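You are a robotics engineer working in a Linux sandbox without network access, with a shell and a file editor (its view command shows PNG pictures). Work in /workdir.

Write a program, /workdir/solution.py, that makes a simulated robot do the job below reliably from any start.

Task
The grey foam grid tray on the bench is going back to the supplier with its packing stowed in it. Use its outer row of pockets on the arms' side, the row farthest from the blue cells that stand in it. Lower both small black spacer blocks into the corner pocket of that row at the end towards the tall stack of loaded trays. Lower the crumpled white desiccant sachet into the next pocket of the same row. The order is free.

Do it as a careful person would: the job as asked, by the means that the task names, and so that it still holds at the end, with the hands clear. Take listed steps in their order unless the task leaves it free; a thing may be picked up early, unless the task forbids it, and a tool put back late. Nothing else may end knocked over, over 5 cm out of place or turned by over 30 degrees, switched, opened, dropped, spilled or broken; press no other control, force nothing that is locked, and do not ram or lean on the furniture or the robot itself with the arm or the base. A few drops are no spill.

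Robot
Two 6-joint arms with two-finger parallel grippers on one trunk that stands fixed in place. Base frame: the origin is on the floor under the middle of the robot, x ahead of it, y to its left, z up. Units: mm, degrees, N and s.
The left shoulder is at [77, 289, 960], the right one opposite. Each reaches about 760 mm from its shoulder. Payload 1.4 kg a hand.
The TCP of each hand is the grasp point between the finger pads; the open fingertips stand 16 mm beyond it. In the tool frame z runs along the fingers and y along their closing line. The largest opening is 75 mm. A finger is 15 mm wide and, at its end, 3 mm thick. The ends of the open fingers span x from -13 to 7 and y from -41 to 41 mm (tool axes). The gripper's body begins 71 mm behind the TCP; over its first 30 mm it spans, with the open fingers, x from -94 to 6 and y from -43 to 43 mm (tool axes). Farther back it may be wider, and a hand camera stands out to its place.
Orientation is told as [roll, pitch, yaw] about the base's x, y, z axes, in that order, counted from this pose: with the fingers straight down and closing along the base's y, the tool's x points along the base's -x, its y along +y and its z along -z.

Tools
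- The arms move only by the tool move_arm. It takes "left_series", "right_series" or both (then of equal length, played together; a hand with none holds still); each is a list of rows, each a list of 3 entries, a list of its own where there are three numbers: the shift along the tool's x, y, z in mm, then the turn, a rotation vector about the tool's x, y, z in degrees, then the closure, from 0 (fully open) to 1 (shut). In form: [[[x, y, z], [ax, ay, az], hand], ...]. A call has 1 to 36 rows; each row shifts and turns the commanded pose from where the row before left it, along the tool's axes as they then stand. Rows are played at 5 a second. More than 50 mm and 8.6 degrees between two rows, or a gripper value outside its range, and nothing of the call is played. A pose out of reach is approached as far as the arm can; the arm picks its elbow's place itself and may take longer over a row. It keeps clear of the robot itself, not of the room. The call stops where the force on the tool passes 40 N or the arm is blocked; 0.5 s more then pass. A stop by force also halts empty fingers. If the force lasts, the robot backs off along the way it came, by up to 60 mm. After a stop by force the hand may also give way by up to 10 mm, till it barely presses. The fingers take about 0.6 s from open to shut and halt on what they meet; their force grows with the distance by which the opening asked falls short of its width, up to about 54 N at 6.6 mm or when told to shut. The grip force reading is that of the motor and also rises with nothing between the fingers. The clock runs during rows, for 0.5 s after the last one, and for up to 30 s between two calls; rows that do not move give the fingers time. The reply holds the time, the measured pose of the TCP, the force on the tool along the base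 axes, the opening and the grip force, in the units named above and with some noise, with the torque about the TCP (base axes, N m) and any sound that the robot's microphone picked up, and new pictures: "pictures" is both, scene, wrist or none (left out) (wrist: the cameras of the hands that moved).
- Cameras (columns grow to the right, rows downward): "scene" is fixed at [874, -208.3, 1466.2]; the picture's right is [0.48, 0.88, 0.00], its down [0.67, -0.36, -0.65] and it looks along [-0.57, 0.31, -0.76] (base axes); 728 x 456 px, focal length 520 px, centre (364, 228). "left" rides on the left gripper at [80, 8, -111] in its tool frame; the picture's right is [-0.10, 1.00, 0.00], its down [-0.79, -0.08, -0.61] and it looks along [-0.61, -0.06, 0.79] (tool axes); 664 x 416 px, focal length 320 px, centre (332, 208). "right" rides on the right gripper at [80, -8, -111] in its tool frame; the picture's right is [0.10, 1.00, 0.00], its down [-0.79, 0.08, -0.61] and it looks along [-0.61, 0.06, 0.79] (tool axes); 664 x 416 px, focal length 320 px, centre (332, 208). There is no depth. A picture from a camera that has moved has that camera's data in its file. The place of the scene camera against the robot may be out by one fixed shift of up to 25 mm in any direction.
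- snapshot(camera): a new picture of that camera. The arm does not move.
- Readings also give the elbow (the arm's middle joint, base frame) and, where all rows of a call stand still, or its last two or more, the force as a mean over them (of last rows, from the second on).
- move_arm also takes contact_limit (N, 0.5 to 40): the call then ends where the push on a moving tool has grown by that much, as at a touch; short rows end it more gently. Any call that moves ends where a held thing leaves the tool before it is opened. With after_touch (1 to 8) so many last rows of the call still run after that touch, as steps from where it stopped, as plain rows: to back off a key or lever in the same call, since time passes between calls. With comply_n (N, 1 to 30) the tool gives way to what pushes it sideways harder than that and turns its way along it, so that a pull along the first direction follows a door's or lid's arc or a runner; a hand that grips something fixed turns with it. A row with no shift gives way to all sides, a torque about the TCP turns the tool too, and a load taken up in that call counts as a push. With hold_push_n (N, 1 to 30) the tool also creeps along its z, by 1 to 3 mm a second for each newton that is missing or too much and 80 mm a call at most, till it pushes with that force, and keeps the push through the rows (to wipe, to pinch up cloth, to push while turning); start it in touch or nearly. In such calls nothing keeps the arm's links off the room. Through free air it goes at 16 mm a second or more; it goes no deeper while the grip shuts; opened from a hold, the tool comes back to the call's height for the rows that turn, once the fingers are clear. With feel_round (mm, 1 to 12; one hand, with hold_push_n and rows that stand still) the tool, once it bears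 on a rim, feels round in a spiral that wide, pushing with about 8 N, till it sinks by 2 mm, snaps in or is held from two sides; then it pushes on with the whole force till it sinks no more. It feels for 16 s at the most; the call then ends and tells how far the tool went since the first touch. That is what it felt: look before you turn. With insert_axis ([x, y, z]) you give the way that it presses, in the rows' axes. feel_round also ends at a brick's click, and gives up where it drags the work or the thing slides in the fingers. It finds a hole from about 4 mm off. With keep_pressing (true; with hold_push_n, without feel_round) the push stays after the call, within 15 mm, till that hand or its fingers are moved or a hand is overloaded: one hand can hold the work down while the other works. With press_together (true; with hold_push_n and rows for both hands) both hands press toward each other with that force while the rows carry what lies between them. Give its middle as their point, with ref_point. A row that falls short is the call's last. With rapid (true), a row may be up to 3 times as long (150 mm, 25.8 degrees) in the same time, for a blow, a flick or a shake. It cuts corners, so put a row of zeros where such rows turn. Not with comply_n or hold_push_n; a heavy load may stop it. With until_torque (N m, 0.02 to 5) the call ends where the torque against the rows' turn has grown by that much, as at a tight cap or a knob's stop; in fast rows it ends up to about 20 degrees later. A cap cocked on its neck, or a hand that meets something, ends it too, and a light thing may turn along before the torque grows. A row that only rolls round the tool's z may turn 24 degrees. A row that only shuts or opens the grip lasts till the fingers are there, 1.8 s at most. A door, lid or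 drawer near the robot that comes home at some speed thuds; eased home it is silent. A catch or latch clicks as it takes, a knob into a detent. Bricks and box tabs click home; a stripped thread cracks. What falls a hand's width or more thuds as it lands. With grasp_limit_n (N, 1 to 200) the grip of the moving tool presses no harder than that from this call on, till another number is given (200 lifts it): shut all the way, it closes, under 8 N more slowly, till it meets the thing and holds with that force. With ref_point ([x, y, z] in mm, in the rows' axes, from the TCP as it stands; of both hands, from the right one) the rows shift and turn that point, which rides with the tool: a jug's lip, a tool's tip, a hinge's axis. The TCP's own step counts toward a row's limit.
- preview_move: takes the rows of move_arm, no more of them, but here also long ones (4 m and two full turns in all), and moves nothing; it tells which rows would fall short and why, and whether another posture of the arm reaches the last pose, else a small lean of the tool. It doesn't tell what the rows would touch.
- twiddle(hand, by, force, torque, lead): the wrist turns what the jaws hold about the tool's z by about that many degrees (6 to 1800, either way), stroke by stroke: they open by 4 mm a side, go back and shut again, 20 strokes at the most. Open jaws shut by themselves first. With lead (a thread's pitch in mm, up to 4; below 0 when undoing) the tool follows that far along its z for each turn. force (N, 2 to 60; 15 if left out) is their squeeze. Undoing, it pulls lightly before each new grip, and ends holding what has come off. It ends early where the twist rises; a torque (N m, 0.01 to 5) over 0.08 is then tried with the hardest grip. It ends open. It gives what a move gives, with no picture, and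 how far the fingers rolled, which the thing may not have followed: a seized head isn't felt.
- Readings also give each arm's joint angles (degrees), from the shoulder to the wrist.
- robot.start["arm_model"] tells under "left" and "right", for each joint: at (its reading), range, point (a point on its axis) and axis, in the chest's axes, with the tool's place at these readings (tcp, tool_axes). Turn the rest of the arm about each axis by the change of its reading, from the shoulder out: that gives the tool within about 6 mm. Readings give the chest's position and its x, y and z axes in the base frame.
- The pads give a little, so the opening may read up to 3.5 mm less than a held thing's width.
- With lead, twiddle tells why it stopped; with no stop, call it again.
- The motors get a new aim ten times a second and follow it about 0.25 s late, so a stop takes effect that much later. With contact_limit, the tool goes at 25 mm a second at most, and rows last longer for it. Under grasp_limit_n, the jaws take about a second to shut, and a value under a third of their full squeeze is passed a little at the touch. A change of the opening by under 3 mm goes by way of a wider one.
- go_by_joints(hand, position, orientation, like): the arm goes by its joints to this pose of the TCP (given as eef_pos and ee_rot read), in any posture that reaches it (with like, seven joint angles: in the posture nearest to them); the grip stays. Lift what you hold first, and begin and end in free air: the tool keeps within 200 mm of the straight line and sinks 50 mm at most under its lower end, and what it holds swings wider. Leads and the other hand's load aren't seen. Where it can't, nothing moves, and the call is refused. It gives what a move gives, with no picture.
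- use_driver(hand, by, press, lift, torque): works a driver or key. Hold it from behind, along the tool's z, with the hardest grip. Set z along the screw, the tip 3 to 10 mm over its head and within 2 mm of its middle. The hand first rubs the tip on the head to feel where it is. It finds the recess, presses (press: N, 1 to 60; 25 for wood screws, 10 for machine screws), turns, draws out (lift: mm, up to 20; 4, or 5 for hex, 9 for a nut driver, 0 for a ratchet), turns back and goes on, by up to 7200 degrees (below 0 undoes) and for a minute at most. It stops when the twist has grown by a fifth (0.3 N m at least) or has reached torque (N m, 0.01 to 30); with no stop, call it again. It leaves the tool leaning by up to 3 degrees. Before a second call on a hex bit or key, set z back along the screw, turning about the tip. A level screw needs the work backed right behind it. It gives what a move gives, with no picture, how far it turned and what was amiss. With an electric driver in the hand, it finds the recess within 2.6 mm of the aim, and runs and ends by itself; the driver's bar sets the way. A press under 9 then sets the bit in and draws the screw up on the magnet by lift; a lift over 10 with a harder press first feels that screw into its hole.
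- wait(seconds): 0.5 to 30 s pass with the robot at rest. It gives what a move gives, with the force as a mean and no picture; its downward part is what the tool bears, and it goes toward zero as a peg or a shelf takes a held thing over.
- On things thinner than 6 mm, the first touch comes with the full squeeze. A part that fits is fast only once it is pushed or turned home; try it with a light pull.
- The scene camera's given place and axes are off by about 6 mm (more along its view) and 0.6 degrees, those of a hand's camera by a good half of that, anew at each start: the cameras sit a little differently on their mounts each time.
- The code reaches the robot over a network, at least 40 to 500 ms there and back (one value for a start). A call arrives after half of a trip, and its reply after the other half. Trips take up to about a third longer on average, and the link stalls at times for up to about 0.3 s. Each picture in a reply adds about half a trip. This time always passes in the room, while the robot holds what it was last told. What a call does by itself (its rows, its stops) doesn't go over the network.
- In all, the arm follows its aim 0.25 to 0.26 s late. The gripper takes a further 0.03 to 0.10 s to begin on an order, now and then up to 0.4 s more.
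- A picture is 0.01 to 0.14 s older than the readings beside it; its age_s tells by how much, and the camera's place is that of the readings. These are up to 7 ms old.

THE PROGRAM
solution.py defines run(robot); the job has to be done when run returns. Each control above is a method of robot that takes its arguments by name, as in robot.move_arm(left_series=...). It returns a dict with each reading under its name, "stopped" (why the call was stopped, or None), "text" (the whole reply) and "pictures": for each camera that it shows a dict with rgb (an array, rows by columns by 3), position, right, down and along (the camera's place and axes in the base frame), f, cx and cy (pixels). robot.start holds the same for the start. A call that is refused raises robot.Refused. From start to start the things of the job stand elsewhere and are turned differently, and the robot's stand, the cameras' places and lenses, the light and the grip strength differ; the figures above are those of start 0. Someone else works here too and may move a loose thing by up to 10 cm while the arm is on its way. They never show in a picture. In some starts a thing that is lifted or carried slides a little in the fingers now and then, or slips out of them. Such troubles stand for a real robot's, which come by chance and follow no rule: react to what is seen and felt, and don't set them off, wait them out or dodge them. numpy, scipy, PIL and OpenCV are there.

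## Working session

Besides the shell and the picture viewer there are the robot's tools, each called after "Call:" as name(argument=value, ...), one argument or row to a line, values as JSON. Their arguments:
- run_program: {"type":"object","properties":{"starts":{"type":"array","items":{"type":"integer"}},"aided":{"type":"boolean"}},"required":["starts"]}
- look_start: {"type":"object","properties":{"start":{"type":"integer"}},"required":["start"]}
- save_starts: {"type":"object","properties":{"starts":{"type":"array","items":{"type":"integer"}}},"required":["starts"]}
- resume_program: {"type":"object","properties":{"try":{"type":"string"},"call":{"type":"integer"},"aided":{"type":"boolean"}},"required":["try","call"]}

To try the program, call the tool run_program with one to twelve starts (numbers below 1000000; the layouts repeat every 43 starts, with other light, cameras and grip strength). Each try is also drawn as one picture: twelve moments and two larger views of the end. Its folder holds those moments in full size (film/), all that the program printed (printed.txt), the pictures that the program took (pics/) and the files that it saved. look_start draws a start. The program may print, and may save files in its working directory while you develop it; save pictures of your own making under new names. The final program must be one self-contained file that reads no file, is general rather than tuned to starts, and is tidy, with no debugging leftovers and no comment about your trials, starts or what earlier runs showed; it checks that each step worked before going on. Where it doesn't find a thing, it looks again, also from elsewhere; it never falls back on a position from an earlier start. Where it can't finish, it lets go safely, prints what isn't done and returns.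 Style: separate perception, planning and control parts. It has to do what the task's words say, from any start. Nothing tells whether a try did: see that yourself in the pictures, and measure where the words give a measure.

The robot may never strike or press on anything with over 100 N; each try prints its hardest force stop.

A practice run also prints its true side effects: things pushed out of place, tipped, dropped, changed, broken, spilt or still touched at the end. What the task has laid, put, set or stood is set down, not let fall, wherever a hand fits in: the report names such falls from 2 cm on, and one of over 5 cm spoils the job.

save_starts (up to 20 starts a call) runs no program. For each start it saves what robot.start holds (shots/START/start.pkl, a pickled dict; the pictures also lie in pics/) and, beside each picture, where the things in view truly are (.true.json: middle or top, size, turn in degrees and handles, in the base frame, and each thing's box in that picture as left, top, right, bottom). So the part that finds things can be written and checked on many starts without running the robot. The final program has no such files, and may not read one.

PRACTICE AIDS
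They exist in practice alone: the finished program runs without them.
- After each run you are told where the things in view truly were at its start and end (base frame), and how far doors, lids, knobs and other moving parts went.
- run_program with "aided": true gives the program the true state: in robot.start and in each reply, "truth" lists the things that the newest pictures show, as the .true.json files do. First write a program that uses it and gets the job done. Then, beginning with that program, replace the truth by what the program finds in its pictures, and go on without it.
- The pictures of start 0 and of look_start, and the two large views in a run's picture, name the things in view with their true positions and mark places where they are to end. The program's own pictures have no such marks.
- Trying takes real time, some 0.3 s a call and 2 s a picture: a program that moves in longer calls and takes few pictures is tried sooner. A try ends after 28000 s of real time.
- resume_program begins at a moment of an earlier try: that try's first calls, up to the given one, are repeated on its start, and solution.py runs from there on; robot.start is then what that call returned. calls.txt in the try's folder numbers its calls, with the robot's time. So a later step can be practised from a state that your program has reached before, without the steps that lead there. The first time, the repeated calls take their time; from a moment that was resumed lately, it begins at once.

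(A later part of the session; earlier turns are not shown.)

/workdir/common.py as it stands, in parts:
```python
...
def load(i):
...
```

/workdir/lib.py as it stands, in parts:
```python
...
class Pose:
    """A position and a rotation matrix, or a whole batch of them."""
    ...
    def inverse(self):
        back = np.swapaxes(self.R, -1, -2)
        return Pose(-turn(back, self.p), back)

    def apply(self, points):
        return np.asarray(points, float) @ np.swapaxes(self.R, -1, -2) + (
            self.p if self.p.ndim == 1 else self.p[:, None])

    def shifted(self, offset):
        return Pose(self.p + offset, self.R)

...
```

View /workdir/start0/pics/000_scene.png

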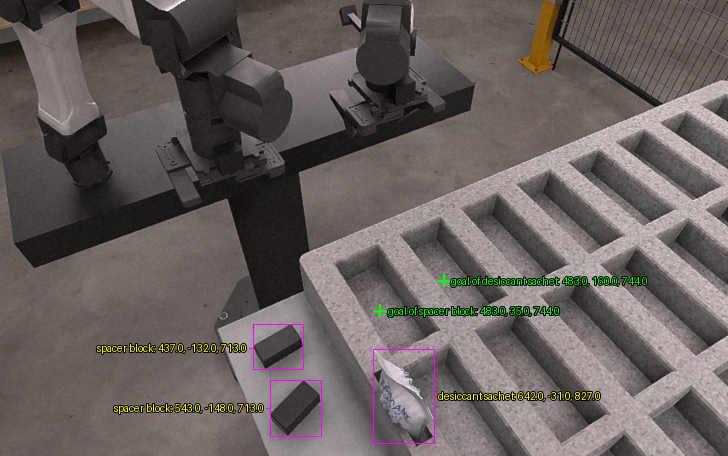

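```bash
cd /workdir && export OMP_NUM_THREADS=1 && grep -v slide runs/010_start0/printed.txt | cut -c1-150 | head -120
```

```text
   travel r to  arch () miss [-1.  -0.8  3.9] op 75.0 t 3.9
   travel l to  arch () miss [0.4 0.9 0.7] op 75.0 t 6.4
   travel r to  arch () miss [ 2.2  2.3 -3.6] op 75.0 t 9.6
TRAY 4 [487.6  42.3 798. ]
   fix r True [ 7.6 -6.5 -6.3 -3.2  2.1  2.9]
   fix l True [-5.1  4.3 -2.1 -0.2 -3.1 -2.6]
   fix r True [ 0.8 -2.   3.  -0.9  0.1 -0.4]
   travel r to [-172.4 -198.1  200.8] arch (0,) miss [-0.1  0.4  1.9] op 75.0 t 12.3
   fix r True [-3.   1.5 -3.3 -0.2  0.4 -0. ]
   look 0
   found ['desicc [159.  -66.5  28.5] yaw 0 half [25.  47.5] q 0.91'] 0.1s
   found ['spacer [ -48.8 -169.8  -83.6] yaw -84 half [17.5 13.5] q 1.00', 'spacer [  57.7 -186.   -84.3] yaw -69 half [17.5 13.5] q 0.96'] 1.9s
PLAN ('left', 'desicc [159.  -66.5  28.5] yaw 0 half [25.  47.5] q 0.00', 4.3) [-15.  11.  60.   0.  -0.  13.  -8.   0.  -9.  -1.   0.  -3.  -2.   0.]
   travel r to [-207.3 -392.3  230.8] arch (0,) miss [ 0.2 -1.4  0.6] op 75.0 t 17.5
   travel l to [ 55.  -65.2  74.1] arch (14,) miss [-1.4  1.2 -1.2] op 75.0 t 22.3
   fix l True [ 0.9  2.2 -6.2  0.6  0.1  0.1]
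   look 1
   refind desicc [159.  -66.5  28.5] yaw 0 half [25.  47.5] q 0.77 moved [0. 0. 0.]
   fix l True [ 0.4 -1.2  0.6 -0.1 -0.1 -0.2]
   look 2
   refind desicc [159.  -66.5  28.5] yaw 0 half [25.  47.5] q 0.91 moved [0. 0. 0.]
   shut 32.5 12.1
   place [ -9.2 124.1  -3.3] [-0.7  3.5  0. ]
   travel l to [-23.2 124.6  95.7] arch (0,) miss [-1.5  0.3 -1.3] op 28.6 t 49.0
   fix l True [ 3.8 -3.3  0.1 -0.1  0.  -0.2]
   look 3
   in hand [0. 0. 0. 0. 0. 0.] q 0.00
   place [ -9.2 124.1  -3.3] [-0.7  3.5  0. ]
   open 57.0 56.6
   travel l to [-61.9 127.9 154.9] arch (0,) miss [-1.2  1.  -1. ] op 74.6 t 69.1
   fix l True [-0.7  1.1 -0.3 -0.1 -0.2  0.2]
   look 4
   refind desicc [-10.4 123.5  -6.5] yaw -0 half [25.  47.5] q 0.83 moved [0. 0. 0.]
PLAN ('right', 'spacer [ -48.8 -169.8  -83.6] yaw 96 half [17.5 13.5] q 0.00', 1.5) [ 0. 13. 24.  0.  0. 11.  1.  0. 38.  0.  1.  6.  0.  6.] 1.3s
   travel l to [-204.4  316.8  232.7] arch (0,) miss [0.5 0.7 3.1] op 74.6 t 73.2
   travel r to [ -44.  -221.2   45. ] arch (0,) miss [-0.3 -1.2  0. ] op 75.0 t 78.5
   fix r True [ 3.9  2.   0.4 -0.   0.3 -0.2]
   look 5
   refind spacer [ -46.7 -170.   -84.4] yaw 96 half [17.5 13.5] q 1.00 moved [ 2.1 -0.2 -0.8]
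   fix r True [-0.4 -0.2  0.6 -0.2  0.2  0.1]
   look 6
   refind spacer [ -46.8 -171.3  -85.3] yaw 96 half [17.5 13.5] q 0.80 moved [-0.1 -1.4 -0.8]
   shut 34.6 29.6
   place [ 37.8   0.  -37. ] [ 0.  -5.8  0.8]
   travel r to [25.1 -1.  59. ] arch (2,) miss [-3.6 -0.9 -5.2] op 34.6 t 113.6
   fix r True [ 2.4  2.5 -2.5 -0.4  0.5  0.1]
   look 7
   in hand [ 0.3 -0.2  2.  -0.2 -6.1 -0.1] q 0.67
   place [ 37.8   4.1 -35. ] [ 6.  -6.4 -0. ]
   open 42.0 42.6
   travel r to [-27.5  -8.2  87. ] arch (0,) miss [ 0.2 -0.2 -1.9] op 75.0 t 134.5
   fix r True [ 1.4 -0.8  0.3 -0.2 -0.1 -0.1]
   look 8
   refind spacer [ 39.4   8.5 -40.7] yaw 1 half [17.5 13.5] q 0.75 moved [ 2.2  4.  -0.2]
PLAN ('right', 'spacer [  57.7 -186.   -84.3] yaw 111 half [17.5 13.5] q 0.00', 0.6) [  0.  12.  14.  -0.  -2.   9.   1.   1. -42.   0.   0.   0.   0.
   travel r to [  60.7 -214.1   43.9] arch (0,) miss [-3.  -0.5 -1.3] op 75.0 t 141.3
   fix r True [-0.3  2.1  1.4  0.2  0.1  0.2]
   look 9
   refind spacer [  58.1 -185.9  -84.6] yaw 110 half [17.5 13.5] q 1.00 moved [ 0.4  0.1 -0.4]
   fix r False [0. 0. 0. 0. 0. 0.]
   look 10
   refind spacer [  58.1 -185.9  -84.6] yaw 110 half [17.5 13.5] q -0.44 moved [0. 0. 0.]
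Setback: the spacer block is not ahead of the fingers
   travel r to [-172.  -198.8  202. ] arch (0,) miss [ 0.4 -0.3  3.1] op 74.7 t 164.4
   fix r True [-1.3 -0.5 -1.9 -0.1  0.1 -0.3]
   look 11
   found ['spacer [ 112.9 -170.6  -84.5] yaw -55 half [17.5 13.5] q 0.99'] 2.0s
   travel r to [-22.7 -14.8  87.1] arch (0,) miss [-0.4  0.2 -1.5] op 74.7 t 169.1
   fix r True [-0.5 -0.3  0.7 -0.5  0.  -0. ]
   look 12
   refind spacer [ 37.4   6.8 -41.1] yaw -0 half [17.5 13.5] q 0.83 moved [-2.  -1.7 -0.4]
PLAN ('right', 'spacer [ 112.9 -170.6  -84.5] yaw -55 half [17.5 13.5] q 0.00', 3.0) [ -1.  12.  10.   1.   8.   9.  -0.   5. -43.   1.  -0.   1.   2.
   travel r to [  82.  -161.7   39.9] arch (0,) miss [-3.   0.6 -5.3] op 74.7 t 174.4
   fix r True [ 0.1  3.3  0.3  0.1  0.  -0.1]
   look 13
   refind spacer [ 112.4 -169.2  -85. ] yaw -54 half [17.5 13.5] q 1.00 moved [-0.5  1.4 -0.4]
   fix r False [0. 0. 0. 0. 0. 0.]
   look 14
   refind spacer [ 111.6 -169.3  -86.1] yaw -54 half [17.5 13.5] q 0.60 moved [-0.8 -0.  -1.1]
   shut 36.0 30.1
      STOP stopped in row 6 (right hand): the held thing left the tool; the commanded pose is now the measured one F [1.1, 0.6, 0.7] op 0.0 at [  98.9
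Setback: stopped in row 6 (right hand): the held thing left the tool; the commanded pose is now the measured one
   travel r to [-174.3 -201.1  200.1] arch (0,) miss [-2.  -2.6  1.1] op 75.0 t 205.5
   fix r True [-0.7 -1.  -1.3 -0.1 -0.  -0.2]
   look 15
   found ['spacer [ 117.4 -170.1  -84.6] yaw -82 half [17.5 13.5] q 1.00'] 1.9s
PLAN ('right', 'spacer [ 117.4 -170.1  -84.6] yaw 98 half [17.5 13.5] q 0.00', 2.9) [ -1.  12.  16.  -1.  -8.   7.   1.   5. -43.   0.   0.   0.   0. 
   travel r to [ 103.4 -203.9   44.1] arch (0,) miss [ 0.5  2.  -0.9] op 75.0 t 213.8
   fix r True [ 1.9  0.4  1.5 -0.  -0.   0.1]
   look 16
   refind spacer [ 119.3 -170.9  -84.8] yaw 98 half [17.5 13.5] q 1.00 moved [ 1.9 -0.8 -0.2]
   fix r True [ 1.1 -0.8 -0.4  0.   0.  -0.1]
   look 17
   refind spacer [ 118.9 -169.7  -85.2] yaw 99 half [17.5 13.5] q 1.00 moved [-0.4  1.3 -0.4]
   shut 36.0 30.6
   place [-43.4   0.  -40.3] [ 0.   0.4 -0. ]
   travel r to [-46.6   0.1  57.3] arch (2,) miss [-2.   0.1 -2.3] op 34.4 t 249.1
   fix r True [ 0.8  1.6 -1.4 -0.3  0.2  0. ]
   look 18
   in hand [0. 0. 0. 0. 0. 0.] q 0.00
   place [-43.4   0.  -40.3] [ 0.   0.4 -0. ]
   open 42.0 42.4
   travel r to [-99.2  -1.4  94.1] arch (0,) miss [-1.1  0.4 -0. ] op 75.0 t 268.8
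   fix r True [ 0.2 -0.4  0.3 -0.2 -0.1 -0. ]
   look 19
   refind spacer [-43.7  -0.5 -40. ] yaw 0 half [17.5 13.5] q 0.54 moved [-0.2  0.2  0.5]
   travel r to [-174.8 -200.6  200.2] arch (0,) miss [-2.4 -2.1  1.2] op 75.0 t 271.4
   fix r True [-2.   1.  -0.3  0.1 -0.   0.1]
   look 20
   found ['spacer [-161.1 -208.7  -84.5] yaw -90 half [17.5 13.5] q 0.69'] 1.8s
   travel r to [-191.6 -210.4   57.1] arch (0,) miss [-0.2 -0.7 -0.6] op 75.0 t 275.4
   fix r False [0. 0. 0. 0. 0. 0.]
   look 21
   refind spacer [-178.2 -222.7  -80.8] yaw -0 half [13.5 17.5] q 0.52 moved [-17.2 -14.    3.7]
   travel r to [ -51.7 -102.6  212. ] arch (0,) miss [-2.   1.5 -1.6] op 75.0 t 278.3
   fix r True [ 0.9 -0.1  1.3  0.  -0.  -0. ]
   look 22
   found ['spacer [  9.7 226.9  13.9] yaw -12 half [17.5 13.5] q 0.60'] 1.7s
   travel r to [-205.6 -385.9  231.9] arch (0,) miss [1.1 0.7 2.4] op 75.0 t 283.4
   travel l to [-14.6 227.7 131.7] arch (0,) miss [ 2.2 -0.6 -0.6] op 74.6 t 285.8
```

```bash
cd /workdir && export OMP_NUM_THREADS=1 && grep -v "slide\|travel\|fix" runs/010_start1/printed.txt | cut -c1-150 | head -70;  grep -v "slide\|travel\|fix" runs/010_start6/printed.txt | cut -c1-150 | head -70
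```

```text
TRAY 4 [604.3 -31.1 798. ]
   look 0
   found ['desicc [159.  -66.5  28.5] yaw 0 half [25.  47.5] q 0.87'] 0.1s
   found ['spacer [ 109.4 -147.7  -84.9] yaw -36 half [17.5 13.5] q 0.97', 'spacer [  17.4 -134.6  -84.5] yaw 19 half [17.5 13.5] q 0.88'] 1.9s
PLAN ('right', 'desicc [159.  -66.5  28.5] yaw 0 half [25.  47.5] q 0.00', 8.2) [-17.  18.  63.   0.   4.  13.   1.   0. -10.   0.   1.   2.  -0.   5.
   look 1
   refind desicc [159.  -66.5  28.5] yaw 0 half [25.  47.5] q 0.80 moved [0. 0. 0.]
   look 2
   refind desicc [159.  -66.5  28.5] yaw 0 half [25.  47.5] q 0.89 moved [0. 0. 0.]
   shut 27.7 13.9
   place [ -9.3 124.6  -6. ] [ 0.   0.5 -0.1]
   look 3
   in hand [0. 0. 0. 0. 0. 0.] q 0.00
   place [ -9.3 124.6  -6. ] [ 0.   0.5 -0.1]
   open 57.0 56.9
   look 4
   refind desicc [ -9.1 124.1  -6.5] yaw 0 half [25.  47.5] q 0.77 moved [0. 0. 0.]
PLAN ('right', 'spacer [  17.4 -134.6  -84.5] yaw 19 half [17.5 13.5] q 0.00', 5.3) [-19.  11.  45.   0.  -0.   9.  -4.   4.  37.   2.   2. -10.   2. 
   look 5
   refind spacer [  15.6 -135.2  -85.2] yaw 17 half [17.5 13.5] q 0.86 moved [-1.8 -0.6 -0.6]
   look 6
   refind spacer [  13.1 -135.9  -88. ] yaw 17 half [17.5 13.5] q 0.85 moved [-2.4 -0.6 -2.8]
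   shut 34.6 28.8
   place [ 37.4   1.5 -34.6] [1.7 9.1 1.6]
   look 7
   in hand [ 0.4 -0.2  1.6  0.2 -0.2 -0. ] q 0.82
   place [ 37.6   2.1 -34.6] [3.  8.5 1.2]
   open 42.0 41.6
   look 8
   refind spacer [ 37.9   4.3 -41. ] yaw 4 half [17.5 13.5] q 0.68 moved [-0.   3.2 -0.5]
PLAN ('right', 'spacer [ 109.4 -147.7  -84.9] yaw -36 half [17.5 13.5] q 0.00', 16.2) [ -3.  11.  41.  19.   9.   5.  -4.  20. -43.  -2.  -1. -11.  -3
   look 9
   refind spacer [ 110.5 -147.4  -85.7] yaw -36 half [17.5 13.5] q 0.99 moved [ 1.1  0.3 -0.7]
   look 10
   refind spacer [ 107.4 -147.5  -89.8] yaw -35 half [17.5 13.5] q 1.00 moved [-3.1 -0.1 -4.1]
   shut 37.4 28.0
      STOP stopped in row 3 (right hand): the held thing left the tool; the commanded pose is now the measured one F [0.7, 0.5, -1.0] op 0.0 at [  86.
Setback: stopped in row 3 (right hand): the held thing left the tool; the commanded pose is now the measured one
   look 11
   found ['spacer [  87.2 -147.7  -84.3] yaw -38 half [17.5 13.5] q 0.96'] 1.9s
   look 12
   refind desicc [ -9.1 124.1  -6.5] yaw 0 half [25.  47.5] q 0.83 moved [0. 0. 0.]
   look 13
   refind spacer [ 37.8   4.5 -41. ] yaw 3 half [17.5 13.5] q 0.65 moved [-0.1  0.1  0. ]
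PLAN ('right', 'spacer [  87.2 -147.7  -84.3] yaw -38 half [17.5 13.5] q 0.00', 11.4) [ -2.  11.  35.  17.  10.   5.  -1.  14. -44.   0.   1.  -7.  -0
   look 14
   refind spacer [  88.7 -146.9  -85.3] yaw -37 half [17.5 13.5] q 0.98 moved [ 1.6  0.8 -1. ]
   look 15
   refind spacer [  86.3 -146.6  -89. ] yaw -37 half [17.5 13.5] q 1.00 moved [-2.5  0.4 -3.7]
   shut 35.7 28.4
   place [-43.4  -0.1 -35.9] [-0.   7.8  0.5]
   look 16
   in hand [ 3.2  0.2 -4.3  1.2 -1.2 -0.3] q 0.84
   place [-42.7  -0.1 -34.6] [-1.3  9.3  0.4]
   open 42.0 41.9
   look 17
   refind spacer [-77.8  17.4  13.3] yaw -0 half [17.5 13.5] q 0.51 moved [-35.   18.2  53.8]
   look 18
   found ['spacer [-148.  -189.4  -80.5] yaw -0 half [13.5 17.5] q 0.50'] 1.9s
   look 19
   found ['spacer [  1.5 216.8  14.2] yaw 14 half [17.5 13.5] q 0.60'] 1.7s
   look 20
   refind spacer [ 27.6 236.7 -18.8] yaw 46 half [17.5 35. ] q 0.13 moved [ 26.1  19.9 -33. ]
   look 21
   found ['spacer [-80.7   4.5  13.6] yaw 57 half [17.5 13.5] q 0.53'] 1.8s
   look 22
   found ['spacer [116.3 -16.4  13.3] yaw 15 half [17.5 13.5] q 0.53'] 1.7s
   look 23
   found ['spacer [104.1 196.   13.7] yaw 32 half [17.5 13.5] q 0.39'] 1.1s
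   look 24
TRAY 4 [530.8 174.1 798. ]
   look 0
   found ['desicc [159.  -66.5  28.5] yaw 0 half [25.  47.5] q 0.90'] 0.0s
   found ['spacer [  57.1 -228.6  -84.2] yaw -62 half [17.5 13.5] q 0.99', 'spacer [-100.5 -284.2  -84.1] yaw 21 half [17.5 13.5] q 0.99'] 1.8s
PLAN ('left', 'desicc [159.  -66.5  28.5] yaw 0 half [25.  47.5] q 0.00', 5.3) [-17.  14.  52.  -0.  -1.  13.   1.   0.   2.  -0.  -1.  -3.  -1.   3.]
   look 1
   refind desicc [159.  -66.5  28.5] yaw 0 half [25.  47.5] q 0.75 moved [0. 0. 0.]
   look 2
   refind desicc [159.  -66.5  28.5] yaw 0 half [25.  47.5] q 0.84 moved [0. 0. 0.]
   shut 27.4 12.8
   place [ -9.2 124.2  -3.5] [-0.6  3.3 -0. ]
   look 3
   in hand [0. 0. 0. 0. 0. 0.] q 0.00
   place [ -9.2 124.2  -3.5] [-0.6  3.3 -0. ]
   open 57.0 57.4
   look 4
   refind desicc [ -8.6 125.   -6.5] yaw 0 half [25.  47.5] q 0.75 moved [0. 0. 0.]
PLAN ('left', 'spacer [-100.5 -284.2  -84.1] yaw 21 half [17.5 13.5] q 0.00', 2.1) [-3. 11. 27. -2. -5.  9.  1.  9. 38. -0.  0. -4. -0.  1.] 1.3s
   look 5
   refind spacer [-101.1 -287.5  -83.8] yaw 21 half [17.5 13.5] q 1.00 moved [-0.7 -3.3  0.2]
   look 6
   refind spacer [ -99.9 -284.9  -85.2] yaw 21 half [17.5 13.5] q 1.00 moved [ 1.2  2.6 -1.4]
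   shut 35.5 27.4
   place [ 40.5   0.  -38.1] [-0.   4.   0.1]
   look 7
   in hand [0. 0. 0. 0. 0. 0.] q 0.00
   place [ 40.5   0.  -38.1] [-0.   4.   0.1]
   open 42.0 42.2
   look 8
   refind spacer [ 37.5   0.1 -39.9] yaw 1 half [17.5 13.5] q 0.68 moved [-3.2 -0.4  0.6]
PLAN ('left', 'spacer [  57.1 -228.6  -84.2] yaw -62 half [17.5 13.5] q 0.00', 6.8) [ -3.  11.  38.  12.   5.  10.  20.   6. -43.   0.   0.  -8.   0. 
   look 9
   refind spacer [  60.4 -232.4  -84.1] yaw -62 half [17.5 13.5] q 0.90 moved [ 3.3 -3.8  0.1]
   look 10
   refind spacer [  57.5 -230.1  -85.8] yaw -62 half [17.5 13.5] q 0.92 moved [-3.   2.3 -1.7]
   shut 35.3 27.6
   place [-43.2   0.4 -35.6] [-0.   8.2  0.5]
   look 11
   in hand [ 2.6 -0.  -0.2  1.5 -1.4 -0.2] q 0.83
   place [-43.3   0.4 -36.4] [-1.5  6.2  0.3]
   open 42.0 42.0
   look 12
   refind spacer [-24.5   0.3 -40.2] yaw -1 half [17.5 13.5] q 0.51 moved [19.  -0.9  0.3]
   look 13
   found ['spacer [-174.2 -201.5  -80.4] yaw -88 half [13.5 17.5] q 0.59'] 1.4s
   look 14
   refind desicc [ -8.6 125.   -6.5] yaw 0 half [25.  47.5] q 0.77 moved [0. 0. 0.]
   look 15
   refind spacer [ 37.3   0.8 -40.3] yaw 1 half [17.5 13.5] q 0.70 moved [-0.2  0.7 -0.3]
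   look 16
   found ['spacer [237.4 105.3  13.6] yaw -89 half [17.5 13.5] q 0.56'] 1.2s
   look 17
   found ['spacer [-46.    1.8 -40.2] yaw -1 half [17.5 13.5] q 0.81'] 1.3s
PLAN None  0.0s
All stowed.
cpu 17
```

```bash
cd /workdir && export OMP_NUM_THREADS=1 && grep -n -B12 -A4 "STOP" runs/010_start0/printed.txt | cut -c1-210; echo; grep -n -B12 -A4 "STOP" runs/010_start1/printed.txt | cut -c1-210; tail -5 runs/010_start0/printed.txt | cut -c1-300; head -c 1500 runs/010_start0/calls.txt; python lv.py 010_start0 14 18 19 010_start1 10 16 17 010_start6 11 12 17
```

```text
92-   travel r to [  82.  -161.7   39.9] arch (0,) miss [-3.   0.6 -5.3] op 74.7 t 174.4
93-   fix r True [ 0.1  3.3  0.3  0.1  0.  -0.1]
94-   look 13
95-   refind spacer [ 112.4 -169.2  -85. ] yaw -54 half [17.5 13.5] q 1.00 moved [-0.5  1.4 -0.4]
96-   slide r to [  83.3 -160.4   45. ] miss [ 0.2 -0.2  2.1  0.1 -0.1 -0.2] lag [-2.9  0.8 -6.5] F [ 5.4  2.  -0.5] op 51.7 t 177.2
97-   slide r to [ 100.3 -165.9  -29.3] miss [ 0.4 -0.2 -1.6 -0.  -0.2 -0. ] lag [-0.7  1.2  6.1] F [-7.6 -2.6  0.2] op 51.7 t 186.8
98-   fix r False [0. 0. 0. 0. 0. 0.]
99-   look 14
100-   refind spacer [ 111.6 -169.3  -86.1] yaw -54 half [17.5 13.5] q 0.60 moved [-0.8 -0.  -1.1]
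101-   slide r to [ 102.8 -167.   -45. ] miss [-0.9 -0.3 -1.9 -0.1  0.4 -0.1] lag [1.1 2.9 9.3] F [-3.8 -0.2  1.4] op 51.7 t 189.7
102-   slide r to [ 109.4 -169.1  -74.1] miss [ 1.3  0.5  1.6 -0.   0.1 -0.2] lag [1.5 2.3 7.2] F [-9.8 -3.2  1.1] op 51.7 t 195.2
103-   shut 36.0 30.1
104:      STOP stopped in row 6 (right hand): the held thing left the tool; the commanded pose is now the measured one F [1.1, 0.6, 0.7] op 0.0 at [  98.9 -169.6   -8.7]
105-Setback: stopped in row 6 (right hand): the held thing left the tool; the commanded pose is now the measured one
106-   travel r to [-174.3 -201.1  200.1] arch (0,) miss [-2.  -2.6  1.1] op 75.0 t 205.5
107-   fix r True [-0.7 -1.  -1.3 -0.1 -0.  -0.2]
108-   look 15

72-   travel r to [ -15.7 -132.8   42.6] arch (0,) miss [ 1.4  0.  -2.3] op 74.6 t 150.9
73-   fix r True [-0.3  2.6  0.3  0.1  0.  -0. ]
74-   look 9
75-   refind spacer [ 110.5 -147.4  -85.7] yaw -36 half [17.5 13.5] q 0.99 moved [ 1.1  0.3 -0.7]
76-   slide r to [   7.3 -139.5   45. ] miss [ 1.5  0.6  1.4 -0.  -0.5 -0. ] lag [1.  0.7 6. ] F [ 2.7 -0.2  0.8] op 52.3 t 154.8
77-   slide r to [  78.8 -145.8  -40.7] miss [-0.6 -0.9 -0.2  0.1 -0.  -0. ] lag [2.4 0.2 7.6] F [-8.7 -2.5  1.9] op 52.3 t 166.2
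78-   fix r False [0. 0. 0. 0. 0. 0.]
79-   look 10
80-   refind spacer [ 107.4 -147.5  -89.8] yaw -35 half [17.5 13.5] q 1.00 moved [-3.1 -0.1 -4.1]
81-   slide r to [  85.3 -146.7  -56.2] miss [ 0.7 -0.2 -0.4  0.1 -0.  -0. ] lag [3.5 1.6 7.8] F [-2.1  0.3  1.3] op 52.3 t 169.9
82-   slide r to [ 104.5 -148.4  -79.2] miss [-1.   0.3  0.4 -0.   0.1  0. ] lag [-0.5  0.9 -9.6] F [ 7.6  1.7 -2.5] op 52.3 t 176.0
83-   shut 37.4 28.0
84:      STOP stopped in row 3 (right hand): the held thing left the tool; the commanded pose is now the measured one F [0.7, 0.5, -1.0] op 0.0 at [  86.  -152.3   -9.3]
85-Setback: stopped in row 3 (right hand): the held thing left the tool; the commanded pose is now the measured one
86-   travel r to [-171.7 -193.   198.6] arch (0,) miss [ 0.5  0.  -1.2] op 75.0 t 187.0
87-   fix r True [ 0.   0.3 -0.2  0.  -0.2 -0.1]
88-   look 11
   refind spacer [-102.2 -267.9  -84.5] yaw 0 half [17.5 13.5] q 0.44 moved [-0.8 15.2  0.2]
PLAN None  0.0s
   travel r to [-208.6 -385.6  231.6] arch (0,) miss [-2.5  1.5  1.6] op 75.0 t 325.5
Not stowed: 1 of 2 spacer block
cpu 33
1 3.9 s move_arm
2 6.4 s move_arm
3 6.5 s snapshot
4 9.6 s move_arm
5 9.7 s snapshot
6 12.3 s move_arm
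7 12.3 s snapshot
8 17.5 s move_arm
9 22.3 s move_arm
10 22.4 s snapshot
11 24.0 s move_arm
12 25.2 s move_arm
13 26.7 s move_arm
14 28.3 s move_arm
15 29.9 s move_arm
16 31.1 s move_arm
17 31.1 s snapshot
18 32.8 s move_arm
19 34.0 s move_arm
20 35.5 s move_arm
21 37.1 s move_arm
22 38.3 s move_arm
23 42.2 s move_arm
24 43.7 s move_arm
25 45.3 s move_arm
26 49.0 s move_arm
27 49.1 s snapshot
28 50.5 s move_arm
29 52.1 s move_arm
30 53.6 s move_arm
31 55.2 s move_arm
32 56.8 s move_arm
33 58.4 s move_arm
34 59.7 s move_arm
35 61.3 s move_arm
36 62.8 s move_arm
37 64.3 s move_arm
38 65.5 s move_arm
39 69.1 s move_arm
40 69.2 s snapshot
41 73.2 s move_arm
42 78.5 s move_arm
43 78.6 s snapshot
44 80.4 s move_arm
45 81.6 s move_arm
46 83.1 s move_arm
47 84.7 s move_arm
48 86.3 s move_arm
49 87.9 s move_arm
50 89.4 s move_arm
51 90.6 s move_arm
52 90.7 s snapshot
53 92.5 s move_arm
54 93.6 s move_arm
55 95.2 s move_arm
56 96.8 s move_arm
57 98.0 s move_arm
58 99.1 s move_arm
59 101.7 s move_arm
60 103.3 s move_arm
61 104.8 s move_arm
62 106.4 s move_arm
63 108.0 s move_arm
64 113.6 s move_arm
65 113.7 s snapshot
66 115.3 s move_arm
67 116.9 s move_arm
68 118.7 s move_arm
69 120.2 s move_arm
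70 122.0 s move_arm
71 123.6 s move_arm
72 124.8 s move_arm
73 126.2 s move_arm
74 127.8 s move_arm
75 129.5 s move_arm
76 131.2 s move_arm
77 132.5 s move_arm
78 134.5 s move_arm
79 134.5 s s
```

View /workdir/v/a.png

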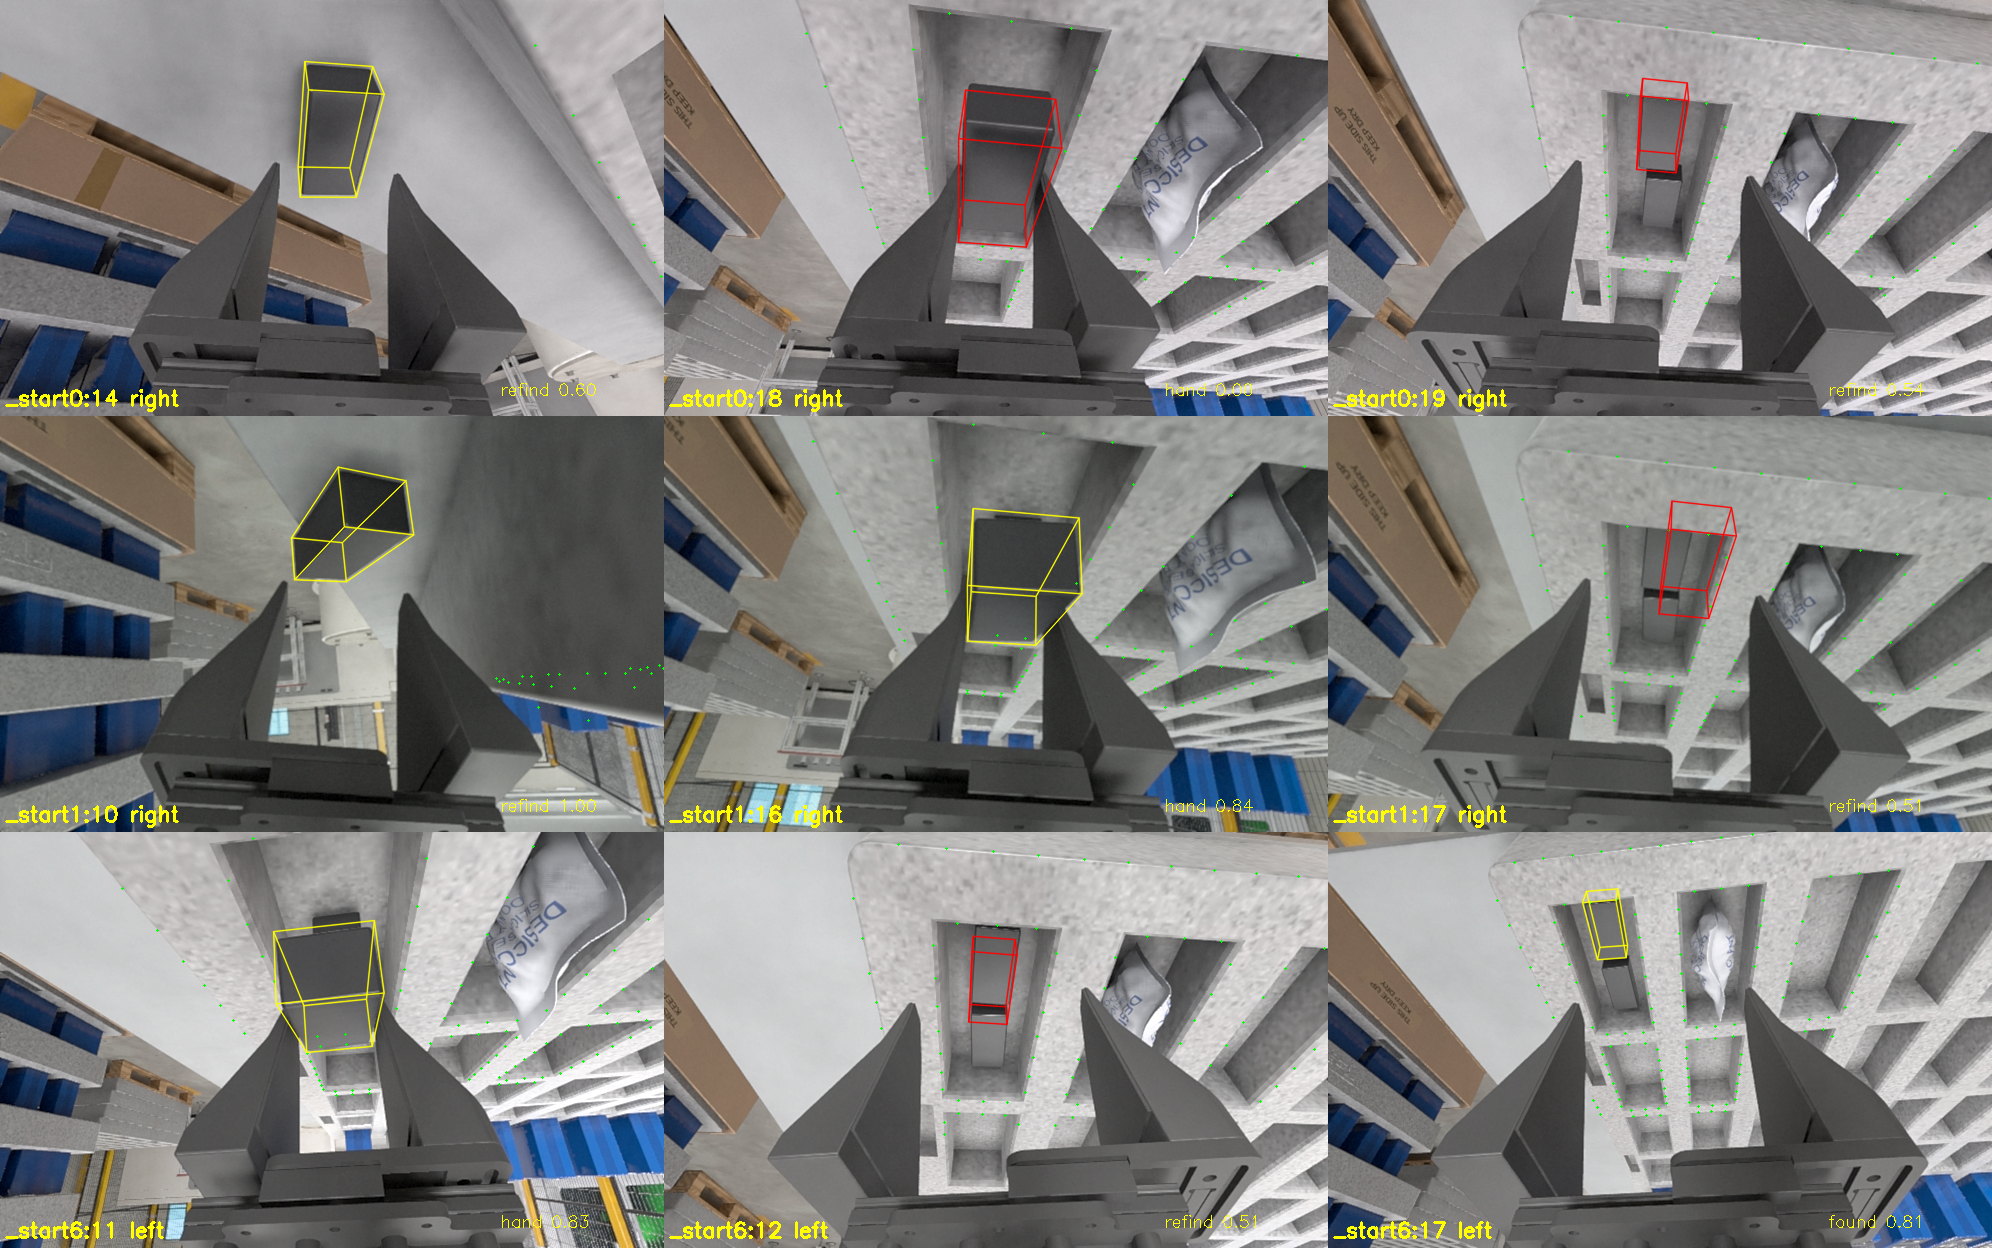

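```bash
cd /workdir && export OMP_NUM_THREADS=1 && grep -n -A14 "57.1 -228.6  -84.2\] yaw -62 half \[17.5 13.5\] q 0.00" runs/010_start6/printed.txt | cut -c1-210; grep -v "slide\|travel" runs/010_start13/printed.txt | cut -c1-170 | head -40; python lv.py 010_start13 1 2 3 4 5 6
```

```text
70:PLAN ('left', 'spacer [  57.1 -228.6  -84.2] yaw -62 half [17.5 13.5] q 0.00', 6.8) [ -3.  11.  38.  12.   5.  10.  20.   6. -43.   0.   0.  -8.   0.  -1.] 0.9s
71-   travel l to [  21.4 -199.9   42.7] arch (0,) miss [-0.9  2.5 -2.3] op 74.9 t 129.9
72-   fix l False [0. 0. 0. 0. 0. 0.]
73-   look 9
74-   refind spacer [  60.4 -232.4  -84.1] yaw -62 half [17.5 13.5] q 0.90 moved [ 3.3 -3.8  0.1]
75-   slide l to [  23.6 -204.4   45. ] miss [-0.9 -0.6 -2.1  0.   0.2 -0.2] lag [ 0.6  2.6 -2.7] F [-4.5  3.4 -1.7] op 58.8 t 133.8
76-   slide l to [  44.6 -220.1  -30.7] miss [-0.6  0.4  0.   0.1  0.  -0.1] lag [-0.1  1.5  6.4] F [-6.   4.9  2.1] op 58.8 t 142.0
77-   fix l False [0. 0. 0. 0. 0. 0.]
78-   look 10
79-   refind spacer [  57.5 -230.1  -85.8] yaw -62 half [17.5 13.5] q 0.92 moved [-3.   2.3 -1.7]
80-   slide l to [  45.6 -220.7  -46.6] miss [ 4.3  1.6  8.9  0.3 -0.8  0.6] lag [ 8.9  0.4 28.5] F [-9.1  3.7  8. ] op 58.8 t 145.1
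81-   slide l to [  53.5 -226.6  -74.9] miss [ 0.1 -0.4  0.2  0.1  0.1 -0. ] lag [ 1.5 -2.2  6.9] F [-6.7  5.1  1.6] op 58.8 t 150.7
82-   shut 35.3 27.6
83-   slide l to [  37.7 -225.5   52.4] miss [ 1.  -1.1 10.1 -0.3 -0.3  0. ] lag [ -1.9   3.8 -10.1] F [-5.5  4.4 -2.5] op 35.3 t 161.3
84-   place [-43.2   0.4 -35.6] [-0.   8.2  0.5]
TRAY 3 [622.8   9.7 798. ]
   fix l True [ 2.9 -2.4 -3.   1.2 -1.3 -0.9]
   fix r True [ 1.4  3.3 -5.4 -0.6 -2.   2.6]
   fix r True [-0.6 -0.5  1.1  0.1 -0.3  0.5]
   look 0
   found ['desicc [159.  -66.5  28.5] yaw 0 half [25.  47.5] q 0.85'] 0.1s
   found ['spacer [  83.5 -142.8  -84.6] yaw -30 half [17.5 13.5] q 0.98', 'spacer [-105.8 -147.6  -84.1] yaw -43 half [17.5 13.5] q 0.97'] 2.0s
PLAN ('right', 'desicc [159.  -66.5  28.5] yaw 0 half [25.  47.5] q 0.00', 31.1) [-24.  17.  73.  12. -11.  11.   3.   9. -14.   2.   3.  -1.   1.  -3.] 0.6s
   fix r True [ 1.1 -5.  -3.6 -1.1  0.9 -0.5]
   look 1
   refind desicc [159.  -66.5  28.5] yaw 0 half [25.  47.5] q 1.14 moved [0. 0. 0.]
   fix r False [0. 0. 0. 0. 0. 0.]
   look 2
   refind desicc [137.  -56.5  25. ] yaw 90 half [25.  47.5] q 0.96 moved [-22.   10.   -3.5]
Setback: the desiccant sachet is not ahead of the fingers
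   fix r True [ 0.1  1.3 -0.2  0.1 -0.1  0.2]
   look 3
   found ['desicc [159.  -66.5  28.5] yaw 0 half [25.  47.5] q 0.88'] 0.1s
PLAN ('right', 'desicc [159.  -66.5  28.5] yaw 0 half [25.  47.5] q 0.00', 32.5) [-26.  13.  74.  11. -18.  10.  10.   9.  -9.   1.   3.  -4.   2.   2.] 0.6s
   fix r True [ 2.7  1.1 -0.3 -0.   0.   0.1]
   look 4
   refind desicc [159.  -66.5  28.5] yaw 0 half [25.  47.5] q 0.77 moved [0. 0. 0.]
   fix r False [0. 0. 0. 0. 0. 0.]
   look 5
   refind desicc [153.  -56.5  25. ] yaw 0 half [25.  47.5] q 0.81 moved [-6.  10.  -3.5]
Setback: the desiccant sachet is not ahead of the fingers
   fix r True [-0.5  0.3 -0.5  0.  -0.1  0. ]
   look 6
   found ['desicc [159.  -66.5  28.5] yaw 0 half [25.  47.5] q 0.89'] 0.1s
PLAN ('right', 'desicc [159.  -66.5  28.5] yaw 0 half [25.  47.5] q 0.00', 33.0) [-26.  13.  74.  11. -18.  12.   9.   9.  -6.   3.   3.   1.   3.  20.] 0.6s
   fix r True [ 2.   0.7 -0.4  0.   0.   0.1]
   look 7
   refind desicc [159.  -66.5  28.5] yaw 0 half [25.  47.5] q 0.83 moved [0. 0. 0.]
   fix r False [0. 0. 0. 0. 0. 0.]
   look 8
   refind desicc [161.  -48.5  25. ] yaw 90 half [25.  47.5] q 0.81 moved [ 2.  18.  -3.5]
Setback: the desiccant sachet is not ahead of the fingers
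   fix r True [-0.4  0.4 -0.3  0.  -0.1  0. ]
   look 9
   found ['desicc [159.  -66.5  28.5] yaw 0 half [25.  47.5] q 0.88'] 0.1s
```

View /workdir/v/a.png

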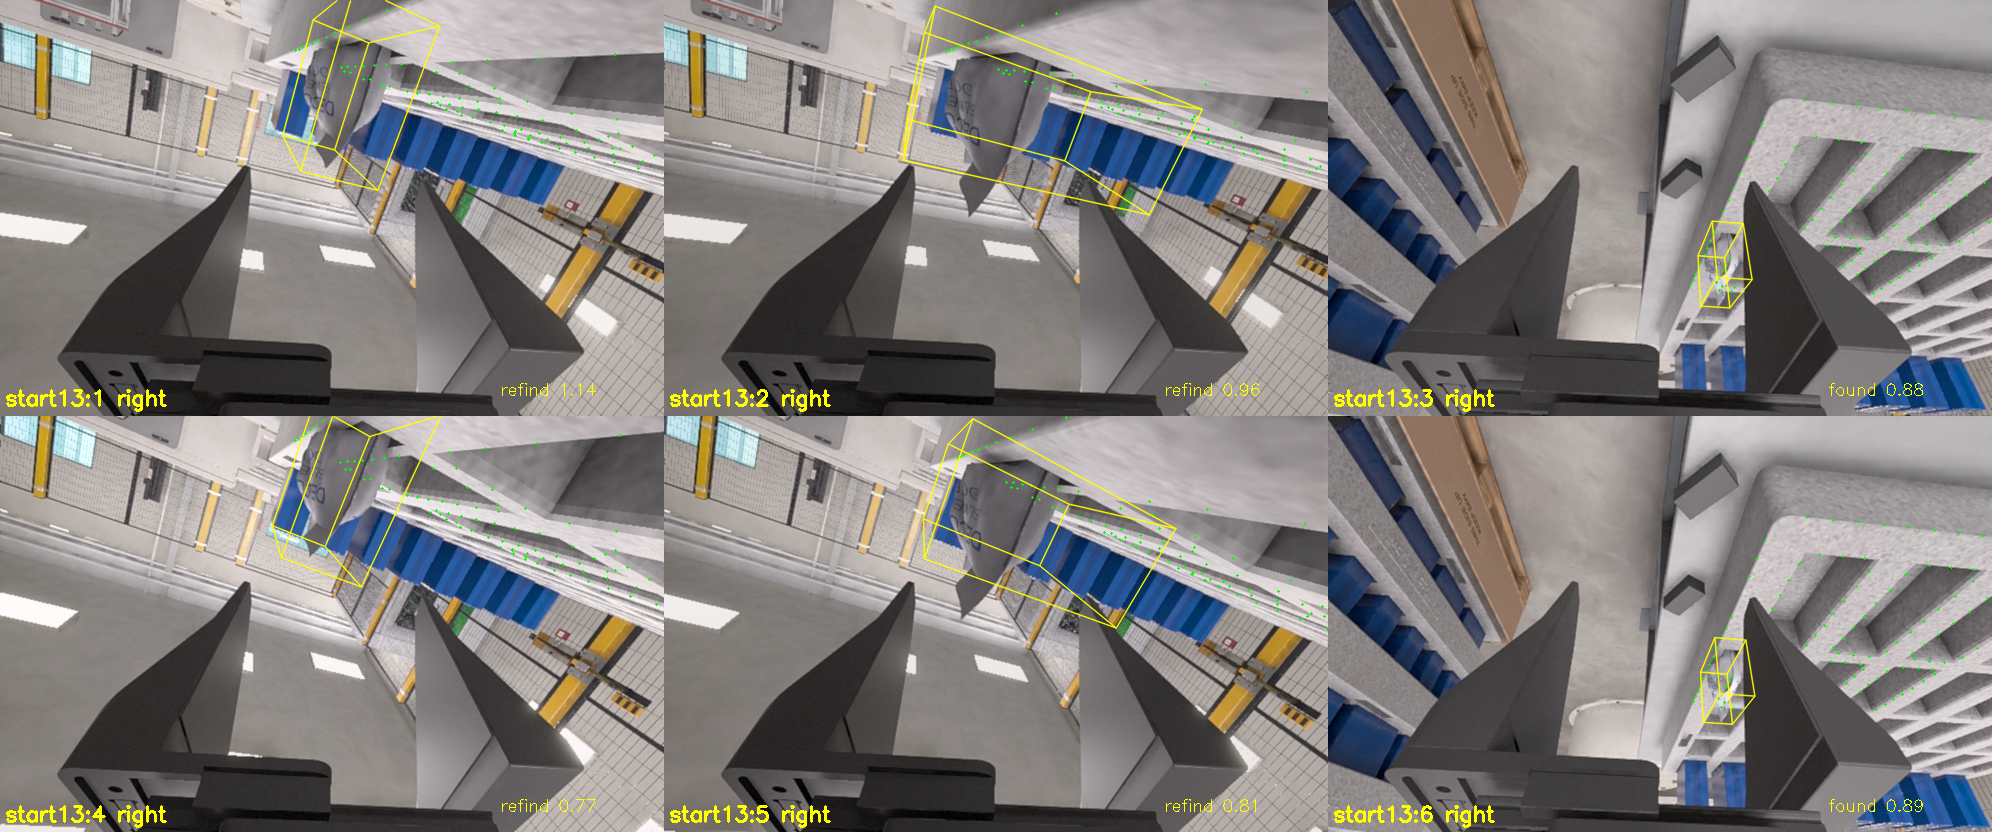

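```bash
cd /workdir && export OMP_NUM_THREADS=1 && ls runs/010_start6/film runs/010_start13/film && python - <<'E'
from lib import *
import pickle
np.set_printoptions(suppress=True,precision=1,linewidth=200)
M=pickle.load(open('runs/010_start6/log.pkl','rb'))['moves']
for m in M:
    if 136<m['t']<151: print(m['t'],m.get('goal'),m.get('miss'),'cmd',m['path'][-1],'lag',m['read']-m['path'][-1],m['F'])
E
```

```text
runs/010_start13/film:
00_0s.png
01_14s.png
02_41s.png
03_61s.png
04_79s.png
05_99s.png
06_127s.png
07_154s.png
08_187s.png
09_222s.png
10_282s.png
11_326s.png

runs/010_start6/film:
00_0s.png
01_11s.png
02_22s.png
03_40s.png
04_59s.png
05_76s.png
06_89s.png
07_107s.png
08_130s.png
09_153s.png
10_175s.png
11_202s.png
137.2 [  31.4 -211.    13.4] [-0.2 -0.5  0.3 -0.1 -0.1 -0.2] cmd [-33.1  60.8  43.7  37.   -7.9  21.1] lag [ 0.2 -0.6  0.1  0.8 -0.2 -0.2] [-6.7, 3.7, 0.6]
138.8 [  35.8 -214.    -1.3] [-0.2 -0.2  1.1 -0.2 -0.3 -0.1] cmd [-33.1  63.6  41.6  36.3  -7.7  21. ] lag [ 0.2 -1.1  1.   0.1 -0.3 -0.1] [-5.1, 3.8, 0.8]
140.4 [  40.2 -217.   -16. ] [ 1.2 -0.6  0.8  0.  -0.3 -0. ] cmd [-33.1  67.1  38.3  36.4  -7.6  20.9] lag [ 0.1 -1.   0.6  0.1 -0.1 -0. ] [-6.5, 3.1, 1.0]
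142.0 [  44.6 -220.1  -30.7] [-0.6  0.4  0.   0.1  0.  -0.1] cmd [-33.1  70.1  35.8  36.   -7.7  20.7] lag [ 0.1 -1.1  0.8  0.1 -0.1  0.1] [-6.0, 4.9, 2.1]
143.7 [  45.6 -220.7  -46.6] [ 1.8 -0.7  9.6 -0.  -0.4  0.1] cmd [-33.1  72.2  35.2  34.4  -7.7  20.6] lag [ 0.1 -1.9  0.3  1.1  0.1  0.1] [-7.3, 4.7, 3.8]
145.1 [  45.6 -220.7  -46.6] [ 4.3  1.6  8.9  0.3 -0.8  0.6] cmd [-33.   73.   36.3  33.5  -7.9  20.6] lag [ 0.2 -2.4 -1.   1.9  1.   0.1] [-9.1, 3.7, 8.0]
146.7 [  51.1 -221.6  -50.1] [ -5.   -0.8 -17.3   0.5   1.1  -0.2] cmd [-33.1  75.4  33.7  33.3  -8.2  20.6] lag [-0.1 -0.5 -1.   1.6  0.8 -0. ] [-1.8, -0.2, 1.0]
148.1 [  52.3 -224.1  -62.5] [-1.5  0.7 -3.4 -0.4  0.2 -0. ] cmd [-32.6  76.   31.8  34.1  -8.3  20.7] lag [-0.2 -0.8  0.6 -0.2  0.4 -0.2] [-1.6, 0.8, 1.0]
149.5 [  53.5 -226.6  -74.9] [ 0.2 -1.2  1.1 -0.3 -0.1 -0.2] cmd [-33.1  79.1  27.2  35.7  -8.1  20.9] lag [ 0.1 -0.9  0.6 -0.4  0.1 -0.2] [-5.2, 2.7, 1.9]
150.7 [  53.5 -226.6  -74.9] [ 0.1 -0.4  0.2  0.1  0.1 -0. ] cmd [-33.1  79.2  27.2  35.9  -7.3  20.8] lag [ 0.  -0.5 -0.4  0.3 -0.4 -0.1] [-6.7, 5.1, 1.6]
```

View /workdir/runs/010_start6/film.png

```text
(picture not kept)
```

```bash
cd /workdir && export OMP_NUM_THREADS=1 && python - <<'E'
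from lib import *
import pickle
np.set_printoptions(suppress=True,precision=1,linewidth=200)
L=pickle.load(open('runs/010_start6/log.pkl','rb'))
l=L['looks'][10]; cam=Pose(*l['pose']); mount=Pose(*l['mount']); tool=cam@mount.inverse()
print('tool',tool.p,'cam',cam.p,mount.p); print(np.round(cam.R,2).tolist())
t2=tool.shifted(np.array([47.4,-221.4,-37])-tool.p); c2=t2@mount
print('cam at contact',c2.p)
# tray edge line in the camera frame
xs=np.arange(-100,20,10.); e=np.stack([xs,0*xs-88.2,0*xs],1)
print(c2.inverse().apply(e)); print(t2.inverse().apply(e))
from PIL import Image
ims=[]
for f,b in (('runs/010_start6/film/11_202s.png',(420,0,580,100)),('runs/010_start6/film/01_11s.png',(200,60,360,160)),('runs/010_start6/film/05_76s.png',(140,170,300,270)),('start0/pics/000_scene.png',(300,0,460,100))):
    im=Image.open(f).convert('RGB'); print(im.size); ims.append(np.array(im.crop(b).resize((800,500),Image.LANCZOS)))
a=np.vstack([np.hstack(ims[:2]),np.hstack(ims[2:])]); Image.fromarray((255*(a/255)**0.55).astype(np.uint8)).save('v/a.png')
E
```

```text
tool [  44.7 -220.4  -30.8] cam [ -31.8 -116.1    7.9] [  77.9    6.9 -110. ]
[[0.83, 0.01, 0.56], [0.54, -0.29, -0.79], [0.15, 0.96, -0.25]]
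cam at contact [ -29.1 -117.2    1.7]
[[-43.3 -10.8 -62.3]
 [-35.  -10.7 -56.7]
 [-26.7 -10.6 -51. ]
 [-18.5 -10.5 -45.4]
 [-10.2 -10.4 -39.8]
 [ -1.9 -10.3 -34.2]
 [  6.4 -10.1 -28.6]
 [ 14.6 -10.  -23. ]
 [ 22.9  -9.9 -17.3]
 [ 31.2  -9.8 -11.7]
 [ 39.4  -9.7  -6.1]
 [ 47.7  -9.6  -0.5]]
[[ 128.7  -31.5 -152.6]
 [ 124.4  -23.7 -148.2]
 [ 120.   -15.8 -143.8]
 [ 115.7   -7.9 -139.5]
 [ 111.4   -0.  -135.1]
 [ 107.     7.9 -130.7]
 [ 102.7   15.7 -126.3]
 [  98.4   23.6 -121.9]
 [  94.    31.5 -117.6]
 [  89.7   39.4 -113.2]
 [  85.4   47.2 -108.8]
 [  81.    55.1 -104.4]]
(640, 400)
(640, 400)
(640, 400)
(728, 456)
```

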